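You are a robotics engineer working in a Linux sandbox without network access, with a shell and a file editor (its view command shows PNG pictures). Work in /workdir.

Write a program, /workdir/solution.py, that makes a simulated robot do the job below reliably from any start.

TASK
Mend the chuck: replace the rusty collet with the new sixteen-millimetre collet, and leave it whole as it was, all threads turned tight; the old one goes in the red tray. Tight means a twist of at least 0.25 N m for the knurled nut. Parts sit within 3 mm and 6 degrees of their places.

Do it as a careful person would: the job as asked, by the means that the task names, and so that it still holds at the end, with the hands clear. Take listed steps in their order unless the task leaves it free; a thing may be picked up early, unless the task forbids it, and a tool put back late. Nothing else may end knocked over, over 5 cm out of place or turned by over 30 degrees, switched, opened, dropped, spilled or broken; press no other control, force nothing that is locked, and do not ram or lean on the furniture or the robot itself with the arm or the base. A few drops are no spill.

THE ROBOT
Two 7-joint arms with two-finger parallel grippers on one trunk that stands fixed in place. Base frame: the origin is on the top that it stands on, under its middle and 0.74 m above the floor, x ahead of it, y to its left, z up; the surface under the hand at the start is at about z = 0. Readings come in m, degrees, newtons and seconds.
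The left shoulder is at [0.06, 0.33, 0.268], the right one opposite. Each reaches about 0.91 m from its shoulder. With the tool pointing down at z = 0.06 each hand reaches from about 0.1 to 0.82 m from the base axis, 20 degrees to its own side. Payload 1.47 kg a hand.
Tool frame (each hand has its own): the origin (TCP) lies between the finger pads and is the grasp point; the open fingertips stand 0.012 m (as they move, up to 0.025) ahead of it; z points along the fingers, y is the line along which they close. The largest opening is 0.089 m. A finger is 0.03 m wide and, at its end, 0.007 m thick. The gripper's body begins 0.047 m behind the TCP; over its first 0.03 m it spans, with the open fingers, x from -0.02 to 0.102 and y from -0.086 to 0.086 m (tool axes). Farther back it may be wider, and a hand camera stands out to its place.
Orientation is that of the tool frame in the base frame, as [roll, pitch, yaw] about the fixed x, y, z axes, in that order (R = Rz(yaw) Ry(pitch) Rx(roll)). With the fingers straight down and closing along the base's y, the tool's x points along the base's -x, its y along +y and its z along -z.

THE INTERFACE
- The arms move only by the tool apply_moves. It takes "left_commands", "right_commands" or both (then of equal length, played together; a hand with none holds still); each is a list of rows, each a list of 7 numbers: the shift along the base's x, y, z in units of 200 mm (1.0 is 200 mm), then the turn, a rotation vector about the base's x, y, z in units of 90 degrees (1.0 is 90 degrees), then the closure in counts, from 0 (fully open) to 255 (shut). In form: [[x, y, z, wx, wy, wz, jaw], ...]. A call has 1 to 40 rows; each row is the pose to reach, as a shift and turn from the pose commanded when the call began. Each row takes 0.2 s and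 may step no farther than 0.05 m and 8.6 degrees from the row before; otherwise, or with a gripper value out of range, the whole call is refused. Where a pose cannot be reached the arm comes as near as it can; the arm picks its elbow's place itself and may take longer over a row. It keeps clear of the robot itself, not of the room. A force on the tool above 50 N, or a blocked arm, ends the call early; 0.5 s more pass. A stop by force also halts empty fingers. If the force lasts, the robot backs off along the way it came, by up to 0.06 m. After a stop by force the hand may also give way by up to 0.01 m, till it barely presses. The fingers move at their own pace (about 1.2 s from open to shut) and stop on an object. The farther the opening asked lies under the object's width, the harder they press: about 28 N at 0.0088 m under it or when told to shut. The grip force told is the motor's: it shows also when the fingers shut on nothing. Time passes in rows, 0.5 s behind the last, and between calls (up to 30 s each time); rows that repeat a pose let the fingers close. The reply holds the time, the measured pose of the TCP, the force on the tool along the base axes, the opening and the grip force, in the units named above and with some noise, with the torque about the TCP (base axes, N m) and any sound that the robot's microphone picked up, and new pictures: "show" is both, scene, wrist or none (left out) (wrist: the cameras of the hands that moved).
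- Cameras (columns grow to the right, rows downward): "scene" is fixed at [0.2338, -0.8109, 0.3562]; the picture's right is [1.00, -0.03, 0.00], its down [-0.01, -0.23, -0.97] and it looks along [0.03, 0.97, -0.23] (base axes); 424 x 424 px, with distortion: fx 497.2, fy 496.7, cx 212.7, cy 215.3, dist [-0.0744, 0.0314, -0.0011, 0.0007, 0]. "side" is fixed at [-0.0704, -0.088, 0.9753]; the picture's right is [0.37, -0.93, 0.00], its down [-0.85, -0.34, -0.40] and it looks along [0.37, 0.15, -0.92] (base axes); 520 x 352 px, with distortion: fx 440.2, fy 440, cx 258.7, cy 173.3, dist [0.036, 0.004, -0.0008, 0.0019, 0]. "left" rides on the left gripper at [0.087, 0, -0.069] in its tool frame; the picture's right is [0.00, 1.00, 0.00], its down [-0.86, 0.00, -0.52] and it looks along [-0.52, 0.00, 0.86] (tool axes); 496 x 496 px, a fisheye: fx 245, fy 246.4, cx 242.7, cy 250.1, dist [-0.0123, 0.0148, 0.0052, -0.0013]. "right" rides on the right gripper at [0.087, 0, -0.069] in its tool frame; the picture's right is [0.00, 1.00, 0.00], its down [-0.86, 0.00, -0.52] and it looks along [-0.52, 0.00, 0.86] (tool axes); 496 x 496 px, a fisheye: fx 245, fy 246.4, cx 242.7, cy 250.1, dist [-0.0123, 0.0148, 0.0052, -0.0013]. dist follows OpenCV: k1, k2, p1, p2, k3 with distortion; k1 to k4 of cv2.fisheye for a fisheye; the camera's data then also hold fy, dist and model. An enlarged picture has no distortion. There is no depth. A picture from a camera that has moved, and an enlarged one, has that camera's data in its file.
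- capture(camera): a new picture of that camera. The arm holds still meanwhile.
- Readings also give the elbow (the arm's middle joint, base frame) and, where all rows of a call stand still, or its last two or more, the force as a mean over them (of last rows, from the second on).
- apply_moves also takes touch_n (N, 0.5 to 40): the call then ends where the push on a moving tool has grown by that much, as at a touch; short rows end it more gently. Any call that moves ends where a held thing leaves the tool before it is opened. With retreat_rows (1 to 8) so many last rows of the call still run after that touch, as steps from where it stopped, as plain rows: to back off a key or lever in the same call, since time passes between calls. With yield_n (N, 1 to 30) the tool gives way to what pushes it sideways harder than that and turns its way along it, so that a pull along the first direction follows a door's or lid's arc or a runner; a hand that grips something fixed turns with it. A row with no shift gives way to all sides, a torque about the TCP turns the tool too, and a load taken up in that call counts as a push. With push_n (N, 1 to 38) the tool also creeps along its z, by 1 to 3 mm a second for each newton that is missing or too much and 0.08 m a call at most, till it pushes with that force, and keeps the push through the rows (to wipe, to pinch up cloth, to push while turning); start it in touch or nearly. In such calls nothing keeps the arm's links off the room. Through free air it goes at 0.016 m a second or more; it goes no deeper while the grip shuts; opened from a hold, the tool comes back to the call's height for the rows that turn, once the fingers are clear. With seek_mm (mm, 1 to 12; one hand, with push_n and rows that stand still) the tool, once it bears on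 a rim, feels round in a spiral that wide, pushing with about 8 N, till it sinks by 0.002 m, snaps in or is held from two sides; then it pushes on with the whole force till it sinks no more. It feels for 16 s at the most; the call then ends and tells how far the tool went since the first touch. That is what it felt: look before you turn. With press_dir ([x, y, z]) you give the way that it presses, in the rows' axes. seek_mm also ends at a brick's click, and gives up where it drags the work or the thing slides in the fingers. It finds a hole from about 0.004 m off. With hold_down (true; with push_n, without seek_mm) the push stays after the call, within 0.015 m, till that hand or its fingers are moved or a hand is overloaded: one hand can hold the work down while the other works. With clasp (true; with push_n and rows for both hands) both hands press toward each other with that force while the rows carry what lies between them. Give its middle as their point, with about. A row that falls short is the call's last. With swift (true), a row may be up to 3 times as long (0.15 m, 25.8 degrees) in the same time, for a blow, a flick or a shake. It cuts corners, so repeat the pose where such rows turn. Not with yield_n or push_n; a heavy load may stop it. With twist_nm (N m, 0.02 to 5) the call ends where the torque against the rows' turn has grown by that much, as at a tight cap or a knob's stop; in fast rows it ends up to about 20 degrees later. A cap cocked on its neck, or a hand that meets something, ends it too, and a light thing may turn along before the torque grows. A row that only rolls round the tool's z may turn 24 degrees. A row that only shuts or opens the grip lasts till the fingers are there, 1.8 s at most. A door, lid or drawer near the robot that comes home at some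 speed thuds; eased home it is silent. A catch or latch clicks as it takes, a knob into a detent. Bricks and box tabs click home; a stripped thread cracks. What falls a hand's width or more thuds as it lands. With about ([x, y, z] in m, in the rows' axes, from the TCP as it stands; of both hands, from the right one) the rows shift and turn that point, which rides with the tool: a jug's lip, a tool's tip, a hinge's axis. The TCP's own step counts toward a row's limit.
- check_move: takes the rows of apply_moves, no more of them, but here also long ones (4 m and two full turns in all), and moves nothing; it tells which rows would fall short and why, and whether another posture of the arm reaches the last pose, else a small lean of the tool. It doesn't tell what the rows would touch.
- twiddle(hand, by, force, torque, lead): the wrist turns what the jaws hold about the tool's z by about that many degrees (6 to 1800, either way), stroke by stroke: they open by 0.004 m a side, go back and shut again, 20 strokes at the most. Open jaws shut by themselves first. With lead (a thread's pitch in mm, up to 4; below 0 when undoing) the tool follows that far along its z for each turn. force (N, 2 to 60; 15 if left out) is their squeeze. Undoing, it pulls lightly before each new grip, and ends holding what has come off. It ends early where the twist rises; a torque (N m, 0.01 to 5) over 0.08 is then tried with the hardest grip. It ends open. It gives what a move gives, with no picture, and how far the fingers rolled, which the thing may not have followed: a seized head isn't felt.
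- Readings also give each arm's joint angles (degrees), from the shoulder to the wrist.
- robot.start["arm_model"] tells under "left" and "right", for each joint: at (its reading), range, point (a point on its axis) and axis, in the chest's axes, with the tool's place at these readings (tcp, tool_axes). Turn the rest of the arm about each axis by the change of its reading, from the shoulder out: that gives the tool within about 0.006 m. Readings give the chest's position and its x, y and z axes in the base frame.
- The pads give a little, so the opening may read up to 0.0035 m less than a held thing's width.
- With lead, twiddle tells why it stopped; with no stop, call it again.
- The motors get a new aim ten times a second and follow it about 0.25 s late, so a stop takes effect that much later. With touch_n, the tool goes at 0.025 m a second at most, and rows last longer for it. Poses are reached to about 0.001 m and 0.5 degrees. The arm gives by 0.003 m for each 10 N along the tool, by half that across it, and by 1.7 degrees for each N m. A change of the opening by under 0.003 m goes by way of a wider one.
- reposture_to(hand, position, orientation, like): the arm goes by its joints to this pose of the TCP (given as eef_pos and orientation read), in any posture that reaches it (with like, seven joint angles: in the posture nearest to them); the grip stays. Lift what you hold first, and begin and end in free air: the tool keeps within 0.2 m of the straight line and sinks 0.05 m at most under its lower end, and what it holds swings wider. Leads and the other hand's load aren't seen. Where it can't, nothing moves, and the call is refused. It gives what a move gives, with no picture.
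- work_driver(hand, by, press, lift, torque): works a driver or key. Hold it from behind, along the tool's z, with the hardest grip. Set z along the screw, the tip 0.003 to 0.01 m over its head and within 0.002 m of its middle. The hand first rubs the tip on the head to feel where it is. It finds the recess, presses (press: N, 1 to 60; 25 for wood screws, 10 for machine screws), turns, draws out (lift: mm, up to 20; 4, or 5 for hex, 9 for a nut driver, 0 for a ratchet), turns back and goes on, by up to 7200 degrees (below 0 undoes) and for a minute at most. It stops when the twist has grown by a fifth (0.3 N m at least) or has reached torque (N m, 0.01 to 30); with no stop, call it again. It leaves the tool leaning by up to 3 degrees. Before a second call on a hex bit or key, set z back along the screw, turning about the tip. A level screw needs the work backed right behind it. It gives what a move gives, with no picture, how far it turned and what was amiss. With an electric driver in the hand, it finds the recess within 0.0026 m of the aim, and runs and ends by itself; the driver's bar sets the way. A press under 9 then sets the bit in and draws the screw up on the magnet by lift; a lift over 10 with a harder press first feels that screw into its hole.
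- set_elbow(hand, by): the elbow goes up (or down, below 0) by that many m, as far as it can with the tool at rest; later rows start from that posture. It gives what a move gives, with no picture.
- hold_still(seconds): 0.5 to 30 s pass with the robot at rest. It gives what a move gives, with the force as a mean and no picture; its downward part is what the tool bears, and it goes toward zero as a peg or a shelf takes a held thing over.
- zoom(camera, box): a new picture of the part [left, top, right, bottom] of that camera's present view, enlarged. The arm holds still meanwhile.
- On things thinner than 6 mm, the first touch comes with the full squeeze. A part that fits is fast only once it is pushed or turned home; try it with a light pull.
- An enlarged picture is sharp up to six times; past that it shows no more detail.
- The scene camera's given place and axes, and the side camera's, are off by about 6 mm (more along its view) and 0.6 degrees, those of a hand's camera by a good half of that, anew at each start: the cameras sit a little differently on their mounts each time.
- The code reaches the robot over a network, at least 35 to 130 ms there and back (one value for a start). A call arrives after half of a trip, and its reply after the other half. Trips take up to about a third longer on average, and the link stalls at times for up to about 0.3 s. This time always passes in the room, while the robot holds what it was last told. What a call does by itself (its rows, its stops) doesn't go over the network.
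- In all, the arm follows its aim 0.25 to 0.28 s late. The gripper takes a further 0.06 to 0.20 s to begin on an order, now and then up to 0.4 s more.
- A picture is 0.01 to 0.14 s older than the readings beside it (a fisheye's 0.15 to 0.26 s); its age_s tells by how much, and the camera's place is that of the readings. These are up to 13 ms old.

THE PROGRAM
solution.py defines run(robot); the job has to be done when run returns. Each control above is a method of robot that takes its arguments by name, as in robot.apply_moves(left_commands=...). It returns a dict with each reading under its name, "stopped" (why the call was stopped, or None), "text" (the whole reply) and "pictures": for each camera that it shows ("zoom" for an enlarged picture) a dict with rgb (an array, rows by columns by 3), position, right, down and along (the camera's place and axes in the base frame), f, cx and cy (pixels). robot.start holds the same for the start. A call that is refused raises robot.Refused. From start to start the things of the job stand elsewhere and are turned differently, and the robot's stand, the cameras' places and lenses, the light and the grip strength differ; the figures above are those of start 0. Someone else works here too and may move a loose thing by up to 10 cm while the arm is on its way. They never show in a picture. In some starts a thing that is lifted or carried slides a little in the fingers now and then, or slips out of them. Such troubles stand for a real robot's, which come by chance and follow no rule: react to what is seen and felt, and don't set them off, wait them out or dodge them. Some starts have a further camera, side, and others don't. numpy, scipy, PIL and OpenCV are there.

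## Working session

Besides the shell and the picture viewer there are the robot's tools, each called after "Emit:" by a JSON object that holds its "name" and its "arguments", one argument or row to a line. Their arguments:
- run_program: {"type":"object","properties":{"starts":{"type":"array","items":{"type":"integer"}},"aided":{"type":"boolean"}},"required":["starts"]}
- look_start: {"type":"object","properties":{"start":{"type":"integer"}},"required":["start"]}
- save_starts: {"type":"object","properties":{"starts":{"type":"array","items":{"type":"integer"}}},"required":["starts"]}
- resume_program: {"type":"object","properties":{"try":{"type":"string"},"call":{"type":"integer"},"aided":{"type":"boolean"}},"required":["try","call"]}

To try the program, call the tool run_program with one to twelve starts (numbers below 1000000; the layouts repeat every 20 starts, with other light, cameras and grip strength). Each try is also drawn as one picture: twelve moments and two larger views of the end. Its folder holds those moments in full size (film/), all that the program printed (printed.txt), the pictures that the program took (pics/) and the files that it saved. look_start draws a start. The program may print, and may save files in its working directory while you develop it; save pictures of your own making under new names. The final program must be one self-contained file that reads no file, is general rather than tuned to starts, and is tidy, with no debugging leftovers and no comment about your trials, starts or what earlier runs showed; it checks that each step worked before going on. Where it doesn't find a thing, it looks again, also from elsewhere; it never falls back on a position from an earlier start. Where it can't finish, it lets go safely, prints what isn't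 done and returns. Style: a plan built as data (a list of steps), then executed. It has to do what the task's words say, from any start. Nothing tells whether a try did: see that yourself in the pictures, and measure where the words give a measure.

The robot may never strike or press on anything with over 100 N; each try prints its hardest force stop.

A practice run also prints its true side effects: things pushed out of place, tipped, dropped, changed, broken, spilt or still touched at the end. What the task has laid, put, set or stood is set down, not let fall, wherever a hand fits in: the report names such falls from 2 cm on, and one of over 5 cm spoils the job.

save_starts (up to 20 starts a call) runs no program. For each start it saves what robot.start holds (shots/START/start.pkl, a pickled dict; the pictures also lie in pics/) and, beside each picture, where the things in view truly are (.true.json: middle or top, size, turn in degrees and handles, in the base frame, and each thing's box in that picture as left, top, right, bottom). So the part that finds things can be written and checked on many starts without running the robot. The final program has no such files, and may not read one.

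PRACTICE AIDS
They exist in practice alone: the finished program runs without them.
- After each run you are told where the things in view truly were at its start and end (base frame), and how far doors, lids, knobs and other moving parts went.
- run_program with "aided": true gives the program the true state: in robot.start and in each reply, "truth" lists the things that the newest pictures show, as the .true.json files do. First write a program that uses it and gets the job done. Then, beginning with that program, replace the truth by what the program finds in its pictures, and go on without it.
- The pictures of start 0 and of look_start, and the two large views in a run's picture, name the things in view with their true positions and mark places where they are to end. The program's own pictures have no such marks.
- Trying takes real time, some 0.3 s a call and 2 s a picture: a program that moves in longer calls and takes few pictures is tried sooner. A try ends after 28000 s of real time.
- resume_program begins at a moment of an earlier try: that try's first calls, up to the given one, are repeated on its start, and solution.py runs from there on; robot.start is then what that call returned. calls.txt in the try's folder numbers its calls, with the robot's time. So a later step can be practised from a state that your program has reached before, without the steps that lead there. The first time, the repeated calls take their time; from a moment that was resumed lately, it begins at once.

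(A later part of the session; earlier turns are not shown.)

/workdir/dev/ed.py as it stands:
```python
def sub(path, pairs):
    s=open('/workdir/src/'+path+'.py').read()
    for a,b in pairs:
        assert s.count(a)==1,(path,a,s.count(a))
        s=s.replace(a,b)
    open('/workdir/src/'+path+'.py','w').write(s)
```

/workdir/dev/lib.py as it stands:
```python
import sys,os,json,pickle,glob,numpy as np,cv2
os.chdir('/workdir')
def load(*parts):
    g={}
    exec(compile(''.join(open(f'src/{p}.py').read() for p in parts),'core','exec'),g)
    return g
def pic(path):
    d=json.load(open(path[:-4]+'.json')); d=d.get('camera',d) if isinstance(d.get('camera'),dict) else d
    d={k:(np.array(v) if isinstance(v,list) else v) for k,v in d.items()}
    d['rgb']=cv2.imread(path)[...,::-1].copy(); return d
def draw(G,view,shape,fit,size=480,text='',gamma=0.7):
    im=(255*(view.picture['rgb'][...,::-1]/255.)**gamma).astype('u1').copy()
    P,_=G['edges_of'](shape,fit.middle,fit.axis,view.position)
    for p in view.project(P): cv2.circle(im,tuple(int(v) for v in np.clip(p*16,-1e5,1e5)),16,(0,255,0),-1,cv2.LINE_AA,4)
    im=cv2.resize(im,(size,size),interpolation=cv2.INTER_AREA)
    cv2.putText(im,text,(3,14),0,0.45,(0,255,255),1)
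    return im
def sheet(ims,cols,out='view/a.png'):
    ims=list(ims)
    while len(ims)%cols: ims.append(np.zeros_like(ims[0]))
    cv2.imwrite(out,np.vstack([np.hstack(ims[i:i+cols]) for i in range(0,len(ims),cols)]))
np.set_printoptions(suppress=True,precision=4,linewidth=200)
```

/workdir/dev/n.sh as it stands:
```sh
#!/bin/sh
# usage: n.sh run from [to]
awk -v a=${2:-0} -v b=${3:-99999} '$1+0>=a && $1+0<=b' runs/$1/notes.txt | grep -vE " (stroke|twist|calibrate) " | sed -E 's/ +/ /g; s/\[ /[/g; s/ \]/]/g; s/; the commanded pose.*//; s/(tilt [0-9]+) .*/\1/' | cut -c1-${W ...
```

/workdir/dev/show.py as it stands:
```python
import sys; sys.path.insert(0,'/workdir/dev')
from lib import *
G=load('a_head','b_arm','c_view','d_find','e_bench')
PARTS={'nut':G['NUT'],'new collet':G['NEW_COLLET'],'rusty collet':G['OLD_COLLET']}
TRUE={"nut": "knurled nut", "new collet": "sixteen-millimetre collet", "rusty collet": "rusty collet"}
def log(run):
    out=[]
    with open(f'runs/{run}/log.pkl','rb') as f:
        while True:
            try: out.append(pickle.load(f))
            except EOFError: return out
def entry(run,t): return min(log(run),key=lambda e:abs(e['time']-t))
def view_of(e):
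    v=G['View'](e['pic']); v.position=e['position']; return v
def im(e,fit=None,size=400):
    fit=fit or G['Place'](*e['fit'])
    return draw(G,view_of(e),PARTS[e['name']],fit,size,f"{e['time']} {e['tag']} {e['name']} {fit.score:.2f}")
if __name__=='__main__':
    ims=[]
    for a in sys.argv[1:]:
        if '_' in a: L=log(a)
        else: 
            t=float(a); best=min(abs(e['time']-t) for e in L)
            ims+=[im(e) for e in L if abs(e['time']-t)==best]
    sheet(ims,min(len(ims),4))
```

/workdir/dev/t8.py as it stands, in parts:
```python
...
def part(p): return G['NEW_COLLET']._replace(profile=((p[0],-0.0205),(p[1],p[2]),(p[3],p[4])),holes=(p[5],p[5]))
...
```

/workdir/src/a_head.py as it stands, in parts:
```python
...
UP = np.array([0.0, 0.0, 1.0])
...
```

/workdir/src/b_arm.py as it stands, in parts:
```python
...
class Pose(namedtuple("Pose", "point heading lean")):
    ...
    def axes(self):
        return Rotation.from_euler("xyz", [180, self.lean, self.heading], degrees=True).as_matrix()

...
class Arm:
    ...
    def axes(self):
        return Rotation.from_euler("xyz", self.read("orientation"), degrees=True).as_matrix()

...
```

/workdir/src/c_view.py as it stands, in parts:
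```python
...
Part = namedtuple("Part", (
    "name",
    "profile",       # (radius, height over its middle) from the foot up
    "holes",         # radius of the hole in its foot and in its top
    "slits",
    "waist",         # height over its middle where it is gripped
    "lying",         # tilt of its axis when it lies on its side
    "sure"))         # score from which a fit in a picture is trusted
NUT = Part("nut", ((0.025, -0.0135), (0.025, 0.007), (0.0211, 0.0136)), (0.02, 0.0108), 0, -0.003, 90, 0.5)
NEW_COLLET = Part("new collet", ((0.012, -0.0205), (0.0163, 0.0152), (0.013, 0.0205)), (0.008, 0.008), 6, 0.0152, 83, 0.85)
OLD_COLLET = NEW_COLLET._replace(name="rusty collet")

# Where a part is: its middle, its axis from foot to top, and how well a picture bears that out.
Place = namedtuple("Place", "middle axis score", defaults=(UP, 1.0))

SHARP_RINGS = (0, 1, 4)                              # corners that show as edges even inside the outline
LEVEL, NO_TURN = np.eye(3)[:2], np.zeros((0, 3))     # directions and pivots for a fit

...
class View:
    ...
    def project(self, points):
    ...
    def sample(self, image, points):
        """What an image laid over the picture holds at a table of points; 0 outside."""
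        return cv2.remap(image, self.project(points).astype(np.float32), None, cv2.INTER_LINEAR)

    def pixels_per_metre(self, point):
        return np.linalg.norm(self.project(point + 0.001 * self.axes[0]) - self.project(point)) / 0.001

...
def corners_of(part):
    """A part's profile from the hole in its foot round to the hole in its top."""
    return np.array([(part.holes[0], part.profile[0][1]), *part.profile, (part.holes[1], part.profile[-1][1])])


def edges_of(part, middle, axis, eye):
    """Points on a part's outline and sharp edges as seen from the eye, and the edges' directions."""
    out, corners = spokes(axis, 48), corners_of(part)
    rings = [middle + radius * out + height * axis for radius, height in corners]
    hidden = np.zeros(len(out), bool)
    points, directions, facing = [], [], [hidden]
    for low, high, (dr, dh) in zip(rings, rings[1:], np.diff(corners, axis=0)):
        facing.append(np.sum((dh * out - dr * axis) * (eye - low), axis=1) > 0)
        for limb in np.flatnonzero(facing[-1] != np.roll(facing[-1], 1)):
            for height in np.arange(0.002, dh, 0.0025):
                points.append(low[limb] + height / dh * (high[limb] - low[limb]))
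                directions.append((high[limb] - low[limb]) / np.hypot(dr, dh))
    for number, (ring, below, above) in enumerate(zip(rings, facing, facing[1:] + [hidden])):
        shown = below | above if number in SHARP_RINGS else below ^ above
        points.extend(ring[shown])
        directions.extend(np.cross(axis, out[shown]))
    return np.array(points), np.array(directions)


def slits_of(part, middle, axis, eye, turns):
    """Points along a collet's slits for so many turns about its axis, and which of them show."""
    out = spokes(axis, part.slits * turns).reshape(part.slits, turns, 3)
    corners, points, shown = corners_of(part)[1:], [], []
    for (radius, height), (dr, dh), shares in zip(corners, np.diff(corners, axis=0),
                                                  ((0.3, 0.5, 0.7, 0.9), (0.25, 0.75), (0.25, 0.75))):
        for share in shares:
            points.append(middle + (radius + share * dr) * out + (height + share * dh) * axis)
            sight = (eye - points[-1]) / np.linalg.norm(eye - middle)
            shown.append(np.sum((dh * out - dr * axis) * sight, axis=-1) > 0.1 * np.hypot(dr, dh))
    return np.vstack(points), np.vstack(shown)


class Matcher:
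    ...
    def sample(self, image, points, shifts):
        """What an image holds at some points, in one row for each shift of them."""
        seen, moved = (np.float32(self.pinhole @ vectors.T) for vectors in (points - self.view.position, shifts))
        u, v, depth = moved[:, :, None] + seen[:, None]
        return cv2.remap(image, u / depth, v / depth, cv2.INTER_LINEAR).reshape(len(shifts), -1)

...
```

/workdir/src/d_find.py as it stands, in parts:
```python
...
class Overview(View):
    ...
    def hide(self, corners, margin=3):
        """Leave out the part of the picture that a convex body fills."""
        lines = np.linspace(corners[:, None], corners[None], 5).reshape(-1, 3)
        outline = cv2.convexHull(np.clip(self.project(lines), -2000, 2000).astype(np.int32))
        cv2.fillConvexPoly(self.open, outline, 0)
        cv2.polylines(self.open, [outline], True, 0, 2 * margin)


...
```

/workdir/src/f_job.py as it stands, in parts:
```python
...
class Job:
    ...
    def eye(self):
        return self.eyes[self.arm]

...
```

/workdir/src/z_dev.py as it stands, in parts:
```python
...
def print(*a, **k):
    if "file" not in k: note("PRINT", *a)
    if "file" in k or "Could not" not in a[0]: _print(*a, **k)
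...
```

```bash
cd /workdir && dev/n.sh 029_start3 120 760| grep -vE " step | tray P|s 0.[0-4]" | cut -c1-135 | head -70
```

```text
127.0 r in hand nut [0.1618 -0.0824 0.0526] ax [-0. 0. 1.] s 0.67 err [0.8 -0.4 0.6] tilt 0
132.5 r lower [-0.0004 0.0004 0.0007] -0.0 [-0.1 0. -1.3]
138.8 r see rusty collet [0.302 -0.1131 0.0673] ax [0.03 0.05 1.] s 1.22 err [-3. -3.1 -4.7] tilt 0
142.3 r see rusty collet [0.3014 -0.114 0.0662] ax [0.04 0.03 1.] s 1.25 err [-3.6 -4. -5.8] tilt 0
142.3 r move right [0.3053 -0.1098 0.102] h42 l0 [0.2884 0.159 0.0245] ax [0. 0. 1.] s 1.00 True
154.5 r see rusty collet [0.3022 -0.1128 0.0673] ax [0.04 0.03 1.] s 1.26 err [-2.8 -2.8 -4.7] tilt 0
161.9 r gap 0.031 25.2 [-0.1 -1.6 1.9]
171.8 r INJECTED drop rusty collet [0.3081 0.0938 0.1212] h13 l0
171.8 r PRINT Could not put the rusty collet in the red tray: the right arm was stopped: the held thing left the tool.
181.1 l see rusty collet [0.2945 0.1016 0.0184] ax [-0.9 0.42 0.12] s 0.54 err [24.5 -111.4 -0.6] tilt 82
181.1 l see rusty collet [0.2681 0.2168 0.0144] ax [-0.29 -0.95 0.12] s 0.81 err [-1.9 3.8 -4.6] tilt 82
193.4 r see rusty collet [0.3014 0.1052 0.0184] ax [0.36 0.93 0.12] s 0.65 err [31.4 -107.8 -0.6] tilt 82
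193.4 r see rusty collet [0.2676 0.2174 0.0144] ax [-0.29 -0.95 0.12] s 0.91 err [-2.4 4.4 -4.6] tilt 82
203.6 l see rusty collet [0.2751 0.2154 0.0283] ax [-0.36 -0.93 -0.1] s 1.05 err [5.1 2.4 9.3] tilt 82
210.3 r see new collet [0.3691 -0.2623 0.0205] ax [0. 0. 1.] s 1.29 err [-0.9 1.7 -0.5] tilt 0
210.3 r move right [0.3691 -0.2623 0.051] h12 l0 [0.3053 -0.1098 0.0715] ax [0. 0. 1.] s 1.00 True
219.8 r see new collet [0.3705 -0.2641 0.0205] ax [0. 0. 1.] s 1.34 err [0.5 -0.1 -0.5] tilt 0
228.2 r gap 0.0314 24.4 [0.7 -0.3 -0.2]
236.8 r INJECTED drop new collet [0.3602 -0.217 0.1225] h21 l-0
236.8 r PRINT Could not seat the new collet in the chuck: the right arm was stopped: the held thing left the tool.
242.9 r see new collet [0.3363 -0.1639 0.0144] ax [-0.99 0.02 0.12] s 0.61 err [-158.7 -89.9 -0.6] tilt 82
242.9 r see new collet [0.1834 -0.2417 0.0205] ax [0. 0. 1.] s 0.83 err [-311.6 -167.7 5.5] tilt 82
242.9 r wrong kind
242.9 r see new collet [0.2008 -0.2937 0.0205] ax [0. 0. 1.] s 0.81 err [-294.2 -219.7 5.5] tilt 82
242.9 r wrong kind
242.9 r see new collet [0.3355 -0.0531 0.0144] ax [-0.99 -0.07 0.12] s 0.57 err [-159.5 20.9 -0.6] tilt 82
242.9 r see new collet [0.2696 -0.1517 0.0144] ax [-0.48 -0.87 0.12] s 0.56 err [-225.4 -77.7 -0.6] tilt 82
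242.9 r see new collet [0.3185 -0.1547 0.0144] ax [-0.31 0.94 0.12] s 0.54 err [-176.5 -80.7 -0.6] tilt 82
242.9 r see new collet [0.338 -0.1621 0.0244] ax [-0.99 0.03 0.12] s 0.61 err [-157. -88.1 9.4] tilt 82
271.6 l see new collet [0.1589 -0.0795 0.0144] ax [-0.44 -0.89 0.12] s 0.56 err [-336.1 -5.5 -0.6] tilt 82
271.6 l see new collet [0.1951 -0.2288 0.0144] ax [-0.81 -0.57 0.12] s 0.50 err [-299.9 -154.8 -0.6] tilt 82
271.6 l see new collet [0.2114 -0.2876 0.0144] ax [-0.96 -0.26 0.12] s 0.52 err [-283.6 -213.6 -0.6] tilt 82
271.6 l see new collet [0.2664 -0.1257 0.0144] ax [-0.99 -0.02 0.12] s 0.59 err [-228.6 -51.7 -0.6] tilt 82
271.6 l see new collet [0.2133 -0.2904 0.0144] ax [-0.95 -0.29 0.12] s 0.50 err [-281.7 -216.4 -0.6] tilt 82
271.6 l see new collet [0.3071 -0.0583 0.0144] ax [-0. -0.99 0.12] s 0.53 err [-187.9 15.7 -0.6] tilt 82
271.6 l see new collet [0.2662 -0.0869 0.0144] ax [-0.99 0. 0.12] s 0.54 err [-228.8 -12.9 -0.6] tilt 82
271.6 l see new collet [0.2664 -0.1255 0.0144] ax [-0.99 -0.02 0.12] s 0.59 err [-228.6 -51.5 -0.6] tilt 82
271.6 l see new collet [0.2556 -0.1283 0.0205] ax [0. 0. -1.] s 0.57 err [-239.4 -54.3 5.5] tilt 82
271.6 l wrong kind
271.6 l wrong kind
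302.2 r see new collet [0.3375 -0.167 0.0144] ax [-0.99 -0.02 0.12] s 0.51 err [-157.5 -93. -0.6] tilt 82
302.2 r see new collet [0.1833 -0.236 0.0205] ax [0. 0. 1.] s 0.80 err [-311.7 -162. 5.5] tilt 82
302.2 r wrong kind
302.2 r see new collet [0.3375 -0.1668 0.0144] ax [-0.99 -0.02 0.12] s 0.56 err [-157.5 -92.8 -0.6] tilt 82
334.0 l see new collet [0.3369 -0.0489 0.0144] ax [-0.99 0.05 0.12] s 0.63 err [-158.1 25.1 -0.6] tilt 82
334.0 l see new collet [0.3378 -0.0468 0.0244] ax [-0.99 -0.02 0.12] s 0.51 err [-157.2 27.2 9.4] tilt 82
365.7 r see new collet [0.3463 -0.1747 0.0205] ax [0. 0. -1.] s 0.59 err [-148.7 -100.7 5.5] tilt 82
365.7 r wrong kind
365.7 r see new collet [0.1501 -0.0783 0.0144] ax [-0.57 0.81 0.12] s 0.57 err [-344.9 -4.3 -0.6] tilt 82
365.7 r see new collet [0.1649 -0.2414 0.0144] ax [0.37 -0.92 0.12] s 0.55 err [-330.1 -167.4 -0.6] tilt 82
365.7 r see new collet [0.2673 0.2175 0.0144] ax [-0.27 -0.95 0.12] s 0.93 err [-227.7 291.5 -0.6] tilt 82
365.7 r wrong kind
365.7 r see new collet [0.3438 -0.0891 0.0305] ax [0. 0. -1.] s 0.54 err [-151.2 -15.1 15.5] tilt 82
365.7 r wrong kind
365.7 r see new collet [0.3323 -0.0524 0.0144] ax [0.99 -0.03 0.12] s 0.61 err [-162.7 21.6 -0.6] tilt 82
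365.7 r see new collet [0.3316 -0.0515 0.0244] ax [0.99 -0.03 0.12] s 0.59 err [-163.4 22.5 9.4] tilt 82
365.7 r see new collet [0.2486 -0.0662 0.0144] ax [0.03 -0.99 0.12] s 0.50 err [-246.4 7.8 -0.6] tilt 82
365.7 r see new collet [0.2543 -0.0935 0.0144] ax [0.07 -0.99 0.12] s 0.62 err [-240.7 -19.5 -0.6] tilt 82
365.7 r see new collet [0.2541 -0.1271 0.0205] ax [0. 0. -1.] s 0.55 err [-240.9 -53.1 5.5] tilt 82
365.7 r wrong kind
365.7 r see new collet [0.3308 -0.1577 0.0244] ax [0.99 0.09 0.12] s 0.56 err [-164.2 -83.7 9.4] tilt 82
365.7 r see new collet [0.3452 -0.171 0.0305] ax [0. 0. -1.] s 0.63 err [-149.8 -97. 15.5] tilt 82
365.7 r wrong kind
406.3 l see new collet [0.1945 -0.2346 0.0144] ax [-0.89 -0.44 0.12] s 0.60 err [-300.5 -160.6 -0.6] tilt 82
406.3 l see new collet [0.1562 -0.0789 0.0144] ax [-0.62 -0.77 0.12] s 0.58 err [-338.8 -4.9 -0.6] tilt 82
406.3 l see new collet [0.2073 -0.2941 0.0205] ax [0. 0. 1.] s 0.76 err [-287.7 -220.1 5.5] tilt 82
406.3 l wrong kind
406.3 l see new collet [0.2597 -0.1154 0.0144] ax [0.1 -0.99 0.12] s 0.50 err [-235.3 -41.4 -0.6] tilt 82
406.3 l see new collet [0.2074 -0.2941 0.0205] ax [0. 0. 1.] s 0.73 err [-287.6 -220.1 5.5] tilt 82
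406.3 l wrong kind
```

```bash
cd /workdir && python3 dev/show.py 029_start2 260.8 269.9 351.1 415.2 245.4 029_start3 203.6 && cp view/a.png view/b.png && python3 - <<'E'
import cv2,glob,numpy as np
fs=sorted(glob.glob('/workdir/runs/029_start3/pics/*_right.png'))+sorted(glob.glob('/workdir/runs/029_start3/pics/*_left.png'))
print([f[-13:] for f in fs])
b=cv2.imread('/workdir/view/b.png')
r=[f for f in fs if 'right' in f][-3:-1]
for i,f in enumerate(r): b[400:800,800+400*i:1200+400*i]=cv2.resize((255*(cv2.imread(f)/255.)**0.7).astype('u1'),(400,400))
cv2.imwrite('/workdir/view/a.png',b)
E
```

```text
['000_right.png', '006_right.png', '035_right.png', '123_right.png', '133_right.png', '153_right.png', '193_right.png', '232_right.png', '271_right.png', '307_right.png', '343_right.png', '362_right.png', '398_right.png', '433_right.png', '472_right.png', '509_right.png', '544_right.png', '/000_left.png', '/007_left.png', '/115_left.png', '/129_left.png', '/172_left.png', '/214_left.png', '/252_left.png', '/289_left.png', '/326_left.png', '/380_left.png', '/416_left.png', '/452_left.png', '/491_left.png', '/528_left.png', '/563_left.png']
```

View /workdir/view/a.png

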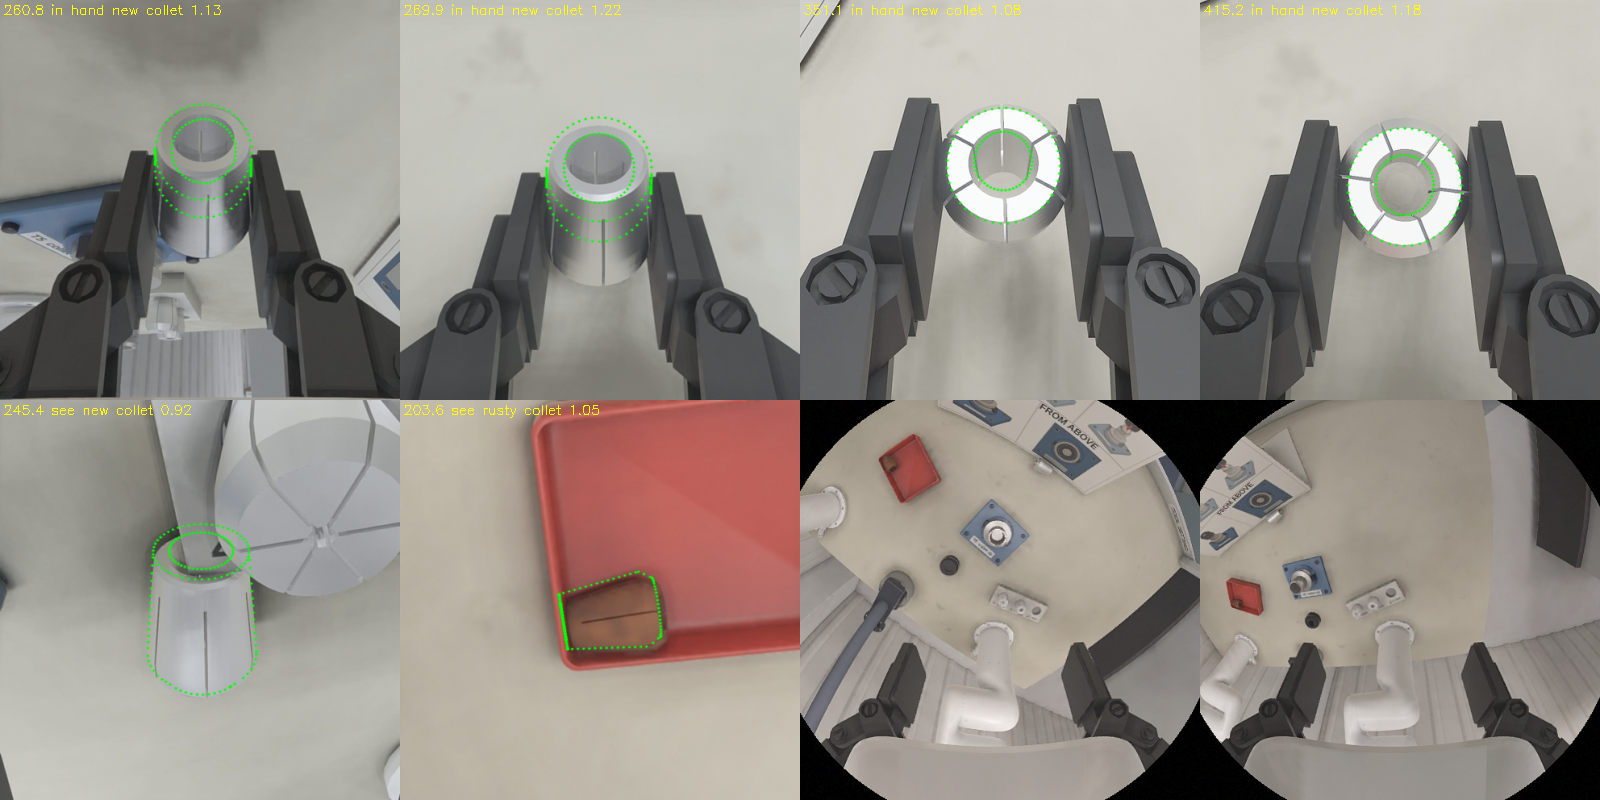

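```bash
cd /workdir && python3 - <<'E'
import sys; sys.path.insert(0,'dev')
from ed import sub
sub('c_view',[('/ np.maximum(shown.sum(0), 1)\n        by_turn','/ np.maximum(shown.sum(0), 12)\n        by_turn')])
E
cat > dev/t12.py <<'E'
from show import *
from scipy.spatial.transform import Rotation
from multiprocessing import Pool
Place=G['Place']; fp=G['fit_part']; ff=G['fit_freely']
def job(a):
    run,e=a; t=e['truth'].get(TRUE[e['name']]); part=PARTS[e['name']]; view=view_of(e); middle,axis=e['extra'][:2]; axes=e['axes']; waist=middle+part.waist*axis
    out=f"{run[4:]} {e['time']} {e['name'][:3]} tilt {t['tilt']} plan {np.linalg.norm(middle-t['centre'])*1e3:.1f}"
    for S in ((0,1,4),(0,1,3,4)):
        G['SHARP_RINGS']=S
        swung = Rotation.from_rotvec(np.outer(range(-90, 91, 6), axes[:, 1]), degrees=True).apply(axis)
        kept=fp(view,part,[Place(middle,axis)],0.001,axes.T)
        slid=fp(view,part,[fp(view,part,[Place(middle,axis)],0.012,axes.T[::2])],0.001,axes.T)
        sw=fp(view,part,[fp(view,part,[Place(waist-part.waist*a,a) for a in swung],0.008,axes.T[::2],axes.T[1:2])],0.001,axes.T,axes.T[1:2])
        out+=' |'+''.join(f" {f.score:.2f}/{np.linalg.norm(f.middle-t['centre'])*1e3:.1f}" for f in (kept,slid,sw))+f" {G['angle_between'](sw.axis,G['UP']):.0f}"
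    return out
J=[(r,e) for r in ('029_start2','028_start8','028_start7','028_start11') for e in log(r) if e['tag']=='in hand' and e['name']!='nut']
print('\n'.join(Pool(2).map(job,J)))
E
cd dev && time python3 t12.py
```

```text
start2 178.6 rus tilt 0 plan 1.1 | 1.39/2.5 1.39/2.4 1.37/3.0 1 | 1.36/2.5 1.36/2.5 1.35/2.9 1
start2 260.8 new tilt 83 plan 2.6 | 0.78/6.8 0.78/6.6 0.92/10.2 94 | 0.78/6.8 0.78/6.6 0.92/10.2 94
start2 269.9 new tilt 153 plan 5.7 | 0.58/5.9 0.58/6.0 0.93/4.0 157 | 0.58/5.9 0.58/6.0 0.93/4.0 157
start2 351.1 new tilt 2 plan 1.9 | 0.88/5.2 0.93/3.8 0.93/16.5 7 | 1.00/2.9 1.01/2.9 0.81/11.8 9
start2 354.1 new tilt 5 plan 25.4 | 1.03/24.7 1.07/25.7 1.07/25.7 2 | 0.83/20.5 1.02/4.8 0.84/13.3 20
start2 415.2 new tilt 3 plan 1.5 | 1.09/2.1 1.00/20.8 0.94/18.3 6 | 1.14/2.1 0.86/12.8 0.84/16.3 6
start2 430.8 new tilt 3 plan 26.0 | 1.27/26.1 1.27/25.9 1.28/26.1 5 | 1.12/26.2 1.12/26.0 1.14/26.1 5
start2 477.0 new tilt 0 plan 0.9 | 1.24/0.4 1.21/0.9 1.24/1.3 1 | 1.22/0.5 1.23/0.4 1.22/0.6 0
start8 199.0 rus tilt 0 plan 1.6 | 1.43/1.3 1.43/1.1 1.43/1.1 0 | 1.38/1.2 1.38/1.3 1.38/1.2 0
start8 238.9 rus tilt 0 plan 1.8 | 1.35/2.1 1.35/2.1 1.35/2.1 0 | 1.31/2.1 1.30/2.1 1.30/2.1 0
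start8 451.2 new tilt 0 plan 0.8 | 1.11/1.3 1.11/1.3 1.15/3.4 9 | 1.15/1.2 1.15/1.3 1.13/2.5 10
start7 248.9 rus tilt 0 plan 0.8 | 1.27/0.4 1.27/0.4 1.27/0.4 0 | 1.24/0.4 1.24/0.4 1.24/0.4 0
start7 312.9 new tilt 0 plan 1.3 | 1.28/1.3 1.29/1.3 1.29/1.7 1 | 1.27/0.8 1.27/0.9 1.27/0.9 0
start11 244.0 rus tilt 0 plan 2.8 | 1.33/1.7 1.33/1.8 1.33/1.6 0 | 1.27/1.8 1.27/1.7 1.26/1.2 0
start11 6103.6 new tilt 0 plan 0.7 | 1.24/1.2 1.24/1.1 1.25/1.2 0 | 1.24/1.2 1.24/1.2 1.25/1.2 0
real	0m24.800s
user	0m39.740s
sys	0m3.039s
```

```bash
cd /workdir && cat > dev/t13.py <<'E'
from show import *
L=log('029_start2'); ims=[]
G['SHARP_RINGS']=(0,1,3,4)
def crop(e,f):
    v=view_of(e); i=im(e,f,496*2); c=(v.project(f.middle)*2*496/len(v.tone)).astype(int); r=int(v.pixels_per_metre(f.middle)*0.032*2*496/len(v.tone))
    i=cv2.copyMakeBorder(i,r,r,r,r,0)
    return cv2.resize(i[c[1]:c[1]+2*r,c[0]:c[0]+2*r],(400,400))
for t in (260.8,269.9,335.8,397.2):
    e=[e for e in L if e['time']==t][0]; f=G['Place'](*e['fit'])
    if t==260.8: f=G['fit_part'](view_of(e),G['NEW_COLLET'],[G['Place'](*e['extra'][:2])],0.004,np.eye(3))
    if t==269.9: f=G['fit_part'](view_of(e),G['NEW_COLLET'],[G['Place'](np.array(e['truth'][TRUE[e['name']]]['centre']),Rot) for Rot in [__import__('scipy.spatial.transform',fromlist=['x']).Rotation.from_rotvec(e['axes'][:,1]*a,degrees=True).apply(e['extra'][1]) for a in (-30,-27,27,30)]],0.003,np.eye(3))
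    print(t,f,e['truth'][TRUE[e['name']]])
    ims.append(crop(e,f))
sheet(ims,4)
E
cd dev && python3 t13.py | cut -c1-330
```

```text
260.8 Place(middle=array([0.4211, 0.0389, 0.0553]), axis=array([-0.3182, -0.9399,  0.1236]), score=0.842330813407898) {'name': 'sixteen-millimetre collet', 'centre': [0.419, 0.038, 0.055], 'size': [0.032, 0.032, 0.041], 'yaw': -17.0, 'tilt': 83, 'foot_top_z': [0.032, 0.077]}
269.9 Place(middle=array([0.4161, 0.0236, 0.0554]), axis=array([-0.4053,  0.1139, -0.907 ]), score=0.9043046832084656) {'name': 'sixteen-millimetre collet', 'centre': [0.416, 0.023, 0.059], 'size': [0.032, 0.032, 0.041], 'yaw': -124.0, 'tilt': 153, 'foot_top_z': [0.032, 0.086]}
335.8 Place(middle=array([0.4462, 0.0153, 0.0144]), axis=array([-0.9541,  0.2736,  0.1219]), score=1.1527996063232422) {'name': 'sixteen-millimetre collet', 'centre': [0.444, 0.015, 0.015], 'size': [0.032, 0.032, 0.041], 'yaw': -102.0, 'tilt': 82, 'foot_top_z': [-0.01, 0.039]}
397.2 Place(middle=array([0.4657, 0.1725, 0.0144]), axis=array([0.2401, 0.9631, 0.1219]), score=1.2103266716003418) {'name': 'sixteen-millimetre collet', 'centre': [0.464, 0.173, 0.015], 'size': [0.032, 0.032, 0.041], 'yaw': -5.0, 'tilt': 82, 'foot_top_z': [-0.011, 0.04]}
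```

View /workdir/view/a.png

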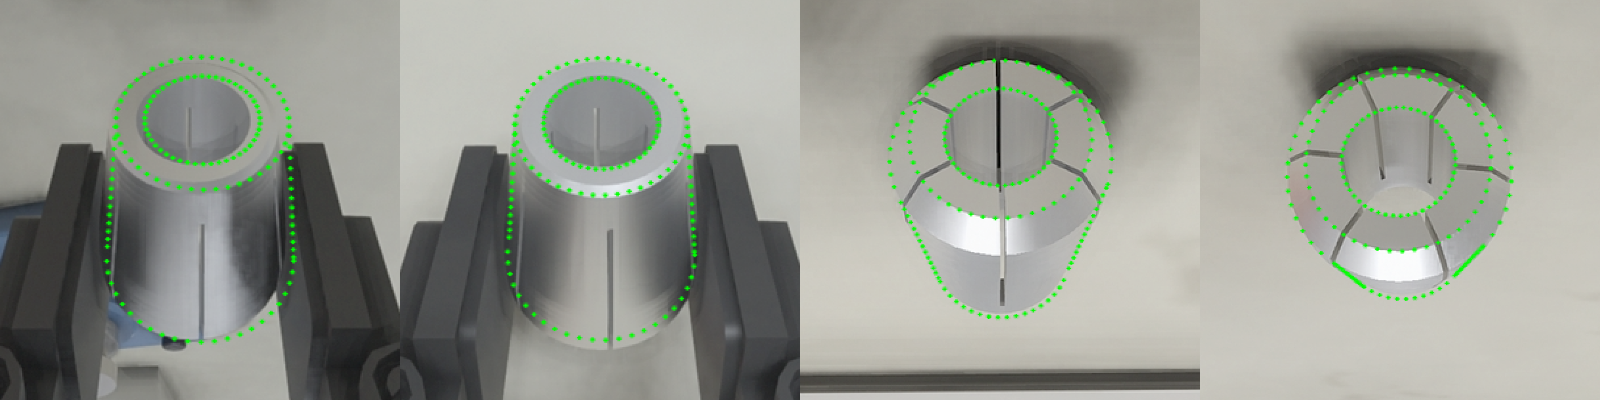

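```bash
cd /workdir && cat > dev/t8.py <<'E'
from show import *
from scipy.spatial.transform import Rotation
Place=G['Place']; UP=G['UP']
E=[];starts=[]
def add(run,t,f=None):
    e=[e for e in log(run) if e['time']==t][-1]; E.append(e); starts.append(f or Place(*e['fit']))
add('029_start2',260.8,Place(np.array([0.4211, 0.0389, 0.0553]),np.array([-0.3182, -0.9399,  0.1236])))
add('029_start2',269.9,Place(np.array([0.4161, 0.0236, 0.0574]),np.array([-0.4053,  0.1139, -0.907 ])))
for t in (335.8,397.2,477.0,463.1,206.1,231.1,382.1): add('029_start2',t)
add('028_start7',248.9); add('028_start11',244.0); add('028_start11',6103.6)
Ms=[G['Matcher'](view_of(e),e['fit'][0],0.0002) for e in E]
G['SHARP_RINGS']=(0,1,2,3,4,5)
def part(p): return G['NEW_COLLET']._replace(profile=((p[0],-0.0205),(p[1],p[2]),(p[3],p[4]),(p[5],p[6])),holes=(0.008,0.008),slits=0)
def score(p,upd=False):
    tot=[]
    for i,(e,M) in enumerate(zip(E,Ms)):
        f=starts[i]; free=np.eye(3) if e['tag']=='in hand' else G['LEVEL']
        for step in ((0.0004,0.0003,0.00015) if upd else (0.00012,)):
            axes=Rotation.from_rotvec(G['lattice'](G['spokes'](f.axis,4)[:2] if upd and i<4 else G['NO_TURN'],step*4000,1),degrees=True).apply(f.axis)
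            f=G['best_places'](M,part(p),[f._replace(axis=a) for a in axes],G['lattice'](free,step,2))[0]
        tot.append(f.score)
        if upd: starts[i]=f
    return np.array(tot)
p=np.array([0.011,0.012,-0.0195,0.0163,0.0152,0.013,0.0205])
print(score(p,True).round(2))
for it in range(5):
    best=score(p,True).mean()
    for k in range(7):
        for d in (-0.0004,0.0004,-0.00015,0.00015):
            q=p.copy(); q[k]+=d; s=score(q).mean()
            if s>best: best,p=s,q
    print(p*1e3,best)
print(score(p,True).round(2))
for e,f in zip(E,starts): print(e['time'],np.round((f.middle-e['truth'][TRUE[e['name']]]['centre'])*1e3,1),round(G['angle_between'](f.axis,UP)),end='; ')
E
cd dev && time python3 t8.py
```

```text
[0.45 0.52 0.4  0.39 0.49 0.45 0.42 0.41 0.5  0.45 0.55 0.43]
[ 11.    12.15 -19.75  16.15  15.45  12.85  20.5 ] 0.46674401064713794
[ 11.    12.15 -19.9   16.15  15.45  12.85  20.5 ] 0.4707934657732646
[ 11.    12.   -19.9   16.15  15.45  12.85  20.5 ] 0.47157113005717594
[ 11.    12.   -19.9   16.15  15.45  12.85  20.5 ] 0.47171204537153244
[ 10.85  12.   -19.9   16.15  15.45  12.85  20.5 ] 0.47208915650844574
[0.46 0.51 0.42 0.39 0.5  0.46 0.44 0.48 0.52 0.49 0.56 0.44]
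260.8 [ 0.2  0.1 -0.5] 83; 269.9 [-0.8  0.8 -0.4] 154; 335.8 [ 1.6  0.3 -0.6] 82; 397.2 [ 1.7  0.2 -0.6] 82; 477.0 [0.4 0.5 0.1] 0; 463.1 [ 0.4  0.4 -0.5] 0; 206.1 [ 0.7  0.7 -0.5] 0; 231.1 [ 1.3 -0.8 -0.6] 83; 382.1 [ 1.5 -1.6 -1.2] 82; 248.9 [ 0.3 -0.1 -0. ] 1; 244.0 [ 1.8 -1.7  0.5] 0; 6103.6 [-0.7 -0.6  0. ] 0; 
real	0m18.280s
user	0m16.721s
sys	0m1.307s
```

```bash
cd /workdir && python3 - <<'E'
import sys; sys.path.insert(0,'dev')
from ed import sub
sub('c_view',[
('''    "slits",
''','''    "sharp",         # which of the corners from hole to hole show as edges even inside the outline
    "slits",
'''),
('''NUT = Part("nut", ((0.025, -0.0135), (0.025, 0.007), (0.0211, 0.0136)), (0.02, 0.0108), 0, -0.003, 90, 0.5)
NEW_COLLET = Part("new collet", ((0.012, -0.0205), (0.0163, 0.0152), (0.013, 0.0205)), (0.008, 0.008), 6, 0.0152, 83, 0.85)
''','''NUT = Part("nut", ((0.025, -0.0135), (0.025, 0.007), (0.0211, 0.0136)), (0.02, 0.0108),
           sharp=(0, 1, 4), slits=0, waist=-0.003, lying=90, sure=0.5)
NEW_COLLET = Part("new collet", ((0.011, -0.0205), (0.012, -0.0199), (0.01615, 0.0154), (0.01285, 0.0205)),
                  (0.008, 0.008), sharp=(0, 2, 4, 5), slits=6, waist=0.0154, lying=83, sure=0.85)
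'''),
('''SHARP_RINGS = (0, 1, 4)                              # corners that show as edges even inside the outline
''',''),
('number in SHARP_RINGS','number in part.sharp'),
('corners_of(part)[1:], [], []','corners_of(part)[2:], [], []'),
('(0.3, 0.5, 0.7, 0.9)','(0.35, 0.55, 0.75, 0.92)'),
])
E
cat > dev/t14.py <<'E'
from show import *
from multiprocessing import Pool
from collections import defaultdict
Place=G['Place']; UP=G['UP']
def job(a):
    run,e=a; t=e['truth'].get(TRUE[e['name']]); v=view_of(e); point,reach=e['extra']; out=[]
    for sharp in ((0,2,4,5),(0,2,3,4,5)):
        part=PARTS[e['name']]._replace(sharp=sharp)
        f=G['fit_resting'](v,part,point,{0.0},reach)
        err=np.linalg.norm(f.middle-t['centre']) if t else 1
        kind=abs(f.axis[2])<0.8 or G['bore_of'](v,f)==16
        kind=kind and G['is_rusty'](v,f,e['white'])==(e['name'][0]=='r')
        out.append((f.score,err,kind,abs(G['angle_between'](f.axis,UP)-t['tilt']) if t else 0))
    return run,e['time'],e['name'],t['tilt'] if t else -1,np.linalg.norm(np.array(t['centre'])[:2]-point[:2])<reach if t else False,out
J=[];seen=set()
for run in ('029_start2','029_start3','028_start8','028_start11','027_start11'):
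    for e in log(run):
        if e['tag']=='see' and e['name']!='nut' and e['extra'][0][2]<0.05:
            t=e['truth'].get(TRUE[e['name']]); true=t and np.linalg.norm(np.array(t['centre'])[:2]-e['extra'][0][:2])<e['extra'][1]
            key=(run,e['name'],tuple(np.round(e['fit'][0][:2]/0.02)),tuple(np.round(e['position']/0.1)))
            if key not in seen and (true or e['fit'][2]>(0.58 if '029' in run else 0.55)): seen.add(key); J.append((run,e))
print(len(J),flush=True)
R=Pool(2).map(job,J); pickle.dump(R,open('/tmp/R.pkl','wb'))
for i in range(2):
    T=sorted((round(o[i][0],2),r[4:],t,n[0],tilt,round(o[i][1]*1e3),round(o[i][3]),o[i][2]) for r,t,n,tilt,true,o in R if true)
    print('TRUE',len(T),np.percentile([x[0] for x in T],[10,50,90]),T[:6]); print(' bad',[x for x in T if x[5]>8 or x[6]>20 or not x[7]])
    F=sorted(((round(o[i][0],2),r[4:],t) for r,t,n,tilt,true,o in R if not true and o[i][2] and o[i][1]>0.01),reverse=True)
    print('FALSE',len(F),F[:6])
E
cd dev && time python3 t14.py | sed 's/np.True_/T/g;s/np.False_/F/g'
```

```text
84
TRUE 31 [0.81 1.19 1.34] [(0.55, 'start8', 892.6, 'n', 180, 2, 0, False), (0.57, 'start11', 5327.2, 'n', 0, 10, 83, T), (0.77, 'start3', 203.6, 'r', 82, 6, 1, T), (0.81, 'start3', 181.1, 'r', 82, 7, 1, T), (0.88, 'start11', 564.8, 'n', 0, 9, 0, T), (0.9, 'start11', 295.6, 'n', 0, 4, 0, T)]
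 bad [(0.55, 'start8', 892.6, 'n', 180, 2, 0, False), (0.57, 'start11', 5327.2, 'n', 0, 10, 83, T), (0.88, 'start11', 564.8, 'n', 0, 9, 0, T)]
FALSE 31 [(0.78, 'start11', 448.1), (0.65, 'start8', 268.6), (0.64, 'start3', 365.7), (0.64, 'start3', 193.4), (0.63, 'start3', 740.9), (0.61, 'start3', 825.9)]
TRUE 31 [0.75 1.16 1.31] [(0.55, 'start8', 892.6, 'n', 180, 2, 0, False), (0.57, 'start11', 5327.2, 'n', 0, 10, 83, T), (0.68, 'start3', 203.6, 'r', 82, 7, 1, T), (0.75, 'start3', 181.1, 'r', 82, 7, 1, T), (0.85, 'start11', 295.6, 'n', 0, 4, 0, T), (0.85, 'start11', 564.8, 'n', 0, 9, 0, T)]
 bad [(0.55, 'start8', 892.6, 'n', 180, 2, 0, False), (0.57, 'start11', 5327.2, 'n', 0, 10, 83, T), (0.85, 'start11', 564.8, 'n', 0, 9, 0, T)]
FALSE 29 [(0.62, 'start3', 740.9), (0.6, 'start3', 365.7), (0.59, 'start3', 614.4), (0.57, 'start8', 268.6), (0.57, 'start3', 614.4), (0.57, 'start3', 193.4)]
real	3m46.538s
user	7m6.318s
sys	0m6.121s
```

```bash
cd /workdir && sed -i 's/sharp=(0, 2, 4, 5)/sharp=(0, 2, 3, 4, 5)/' src/c_view.py && cat > dev/t15.py <<'E'
from show import *
Place=G['Place']; UP=G['UP']; ims=[]
L=log('028_start8')
for e in L:
    t=e['truth'].get(TRUE[e['name']])
    if e['tag']=='see' and t and t['tilt']>170 and np.linalg.norm(np.array(t['centre'])[:2]-e['extra'][0][:2])<0.03 and len(ims)<2:
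        v=view_of(e); f=G['fit_resting'](v,G['NEW_COLLET'],e['extra'][0],{0.0},0.024); print(f,G['bore_of'](v,f),G['is_rusty'](v,f,e['white'])); ims.append(im(e,f))
for run,t in (('029_start3',181.1),('029_start3',193.4),('029_start3',203.6),('029_start2',190.4),('029_start2',141.6),('028_start7',248.9),('029_start2',477.0),('029_start2',231.1)):
  for e in log(run):
    if e['time']==t:
        v=view_of(e); fit=Place(*e['fit'])
        core = fit.middle + 0.012 * G['spokes'](fit.axis, 24) + np.linspace(-0.018, 0.018, 5)[:, None, None] * fit.axis
        upper = core[core[..., 2] > fit.middle[2] + 0.005]
        r,g,b=np.median(v.sample(v.tone, upper[None])[0], axis=0) - e['white']; print(t,e['name'],round(fit.score,2),np.round([r-g,g-b,g],2))
# blobs next to the leaflet
st=[e for e in log('029_start3') if e['time']>240][0]
P=pic('runs/029_start3/pics/153_right.png'); v=G['Overview'](P)
vs=[G['Overview'](pic('runs/029_start3/pics/006_right.png')),G['Overview'](pic('runs/029_start3/pics/007_left.png'))]
leaf=G['find_leaflet'](vs); print(leaf)
v.hide(G['leaflet_corners'](leaf),5); v.hide(G['post_corners'](st['chuck'],0.03,0.101))
v.taken *= 1 - cv2.dilate(np.maximum(v.blue, v.red), np.ones((7, 7)))
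print(np.array(G['find_blobs']([v],'taken',0.018,0.016,np.array([0.33,-0.16,0]))))
ims.append(cv2.resize(np.uint8(np.dstack([v.taken*255,v.taken*v.open*255,v.open*100]))[:350,70:420],(400,400)))
ims.append(cv2.resize(np.uint8(255*(P['rgb'][:350,70:420,::-1]/255)**.7),(400,400)))
sheet(ims,4)
E
cd dev && python3 t15.py
```

```text
Place(middle=array([-0.1113,  0.0266,  0.0205]), axis=array([ 0.,  0., -1.]), score=0.5548361539840698) 18 False
Place(middle=array([-0.1111,  0.028 ,  0.0205]), axis=array([ 0.,  0., -1.]), score=0.5643205642700195) 20 False
181.1 rusty collet 0.54 [ 0.77 -0.04 -0.68]
181.1 rusty collet 0.81 [ 0.39  0.12 -0.66]
193.4 rusty collet 0.65 [ 0.8  -0.04 -0.79]
193.4 rusty collet 0.91 [ 0.38  0.12 -0.82]
203.6 rusty collet 1.05 [ 0.39  0.11 -0.66]
190.4 rusty collet 1.3 [ 0.35  0.16 -0.57]
141.6 rusty collet 1.19 [ 0.35  0.15 -0.74]
248.9 rusty collet 0.93 [ 0.22  0.   -1.18]
477.0 new collet 1.25 [-0.02 -0.07 -0.12]
231.1 new collet 0.5 [-0.01 -0.17 -0.94]
231.1 new collet 1.33 [-0.01 -0.06 -0.02]
Placed(point=array([0.58 , 0.036, 0.   ]), yaw=-78)
[[ 0.162 -0.078  0.   ]
 [ 0.164 -0.232  0.   ]
 [ 0.204 -0.218  0.   ]
 [ 0.246 -0.344  0.   ]
 [ 0.202 -0.36   0.   ]
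 [ 0.234 -0.274  0.   ]
 [ 0.08  -0.27   0.   ]
 [ 0.116 -0.338  0.   ]
 [ 0.182 -0.3    0.   ]
 [ 0.062  0.01   0.   ]
 [-0.076 -0.174  0.   ]
 [-0.078 -0.092  0.   ]
 [ 0.312  0.072  0.   ]
 [-0.082 -0.262  0.   ]
 [ 0.04  -0.134  0.   ]
 [ 0.364 -0.108  0.   ]
 [-0.076 -0.48   0.   ]
 [ 0.264  0.218  0.   ]
 [ 0.348  0.134  0.   ]
 [-0.08   0.106  0.   ]
 [ 0.234 -0.122  0.   ]
 [ 0.23   0.092  0.   ]
 [-0.08  -0.02   0.   ]
 [ 0.134 -0.596  0.   ]
 [-0.078  0.228  0.   ]
 [-0.072 -0.544  0.   ]
 [-0.076  0.164  0.   ]
 [ 0.47  -0.078  0.   ]
 [ 0.72  -0.546  0.   ]
 [ 0.116  0.288  0.   ]
 [ 0.118  0.344  0.   ]
 [ 0.304 -0.622  0.   ]
 [ 0.244 -0.622  0.   ]
 [ 0.272 -0.184  0.   ]
 [ 0.298 -0.686  0.   ]
 [ 0.728 -0.436  0.   ]
 [-0.014  0.312  0.   ]
 [-0.07  -0.606  0.   ]
 [ 0.724 -0.32   0.   ]
 [ 0.222 -0.686  0.   ]
 [-0.068  0.364  0.   ]
 [ 0.126 -0.686  0.   ]
 [-0.086 -0.378  0.   ]
 [ 0.698 -0.686  0.   ]
 [-0.044 -0.686  0.   ]]
```

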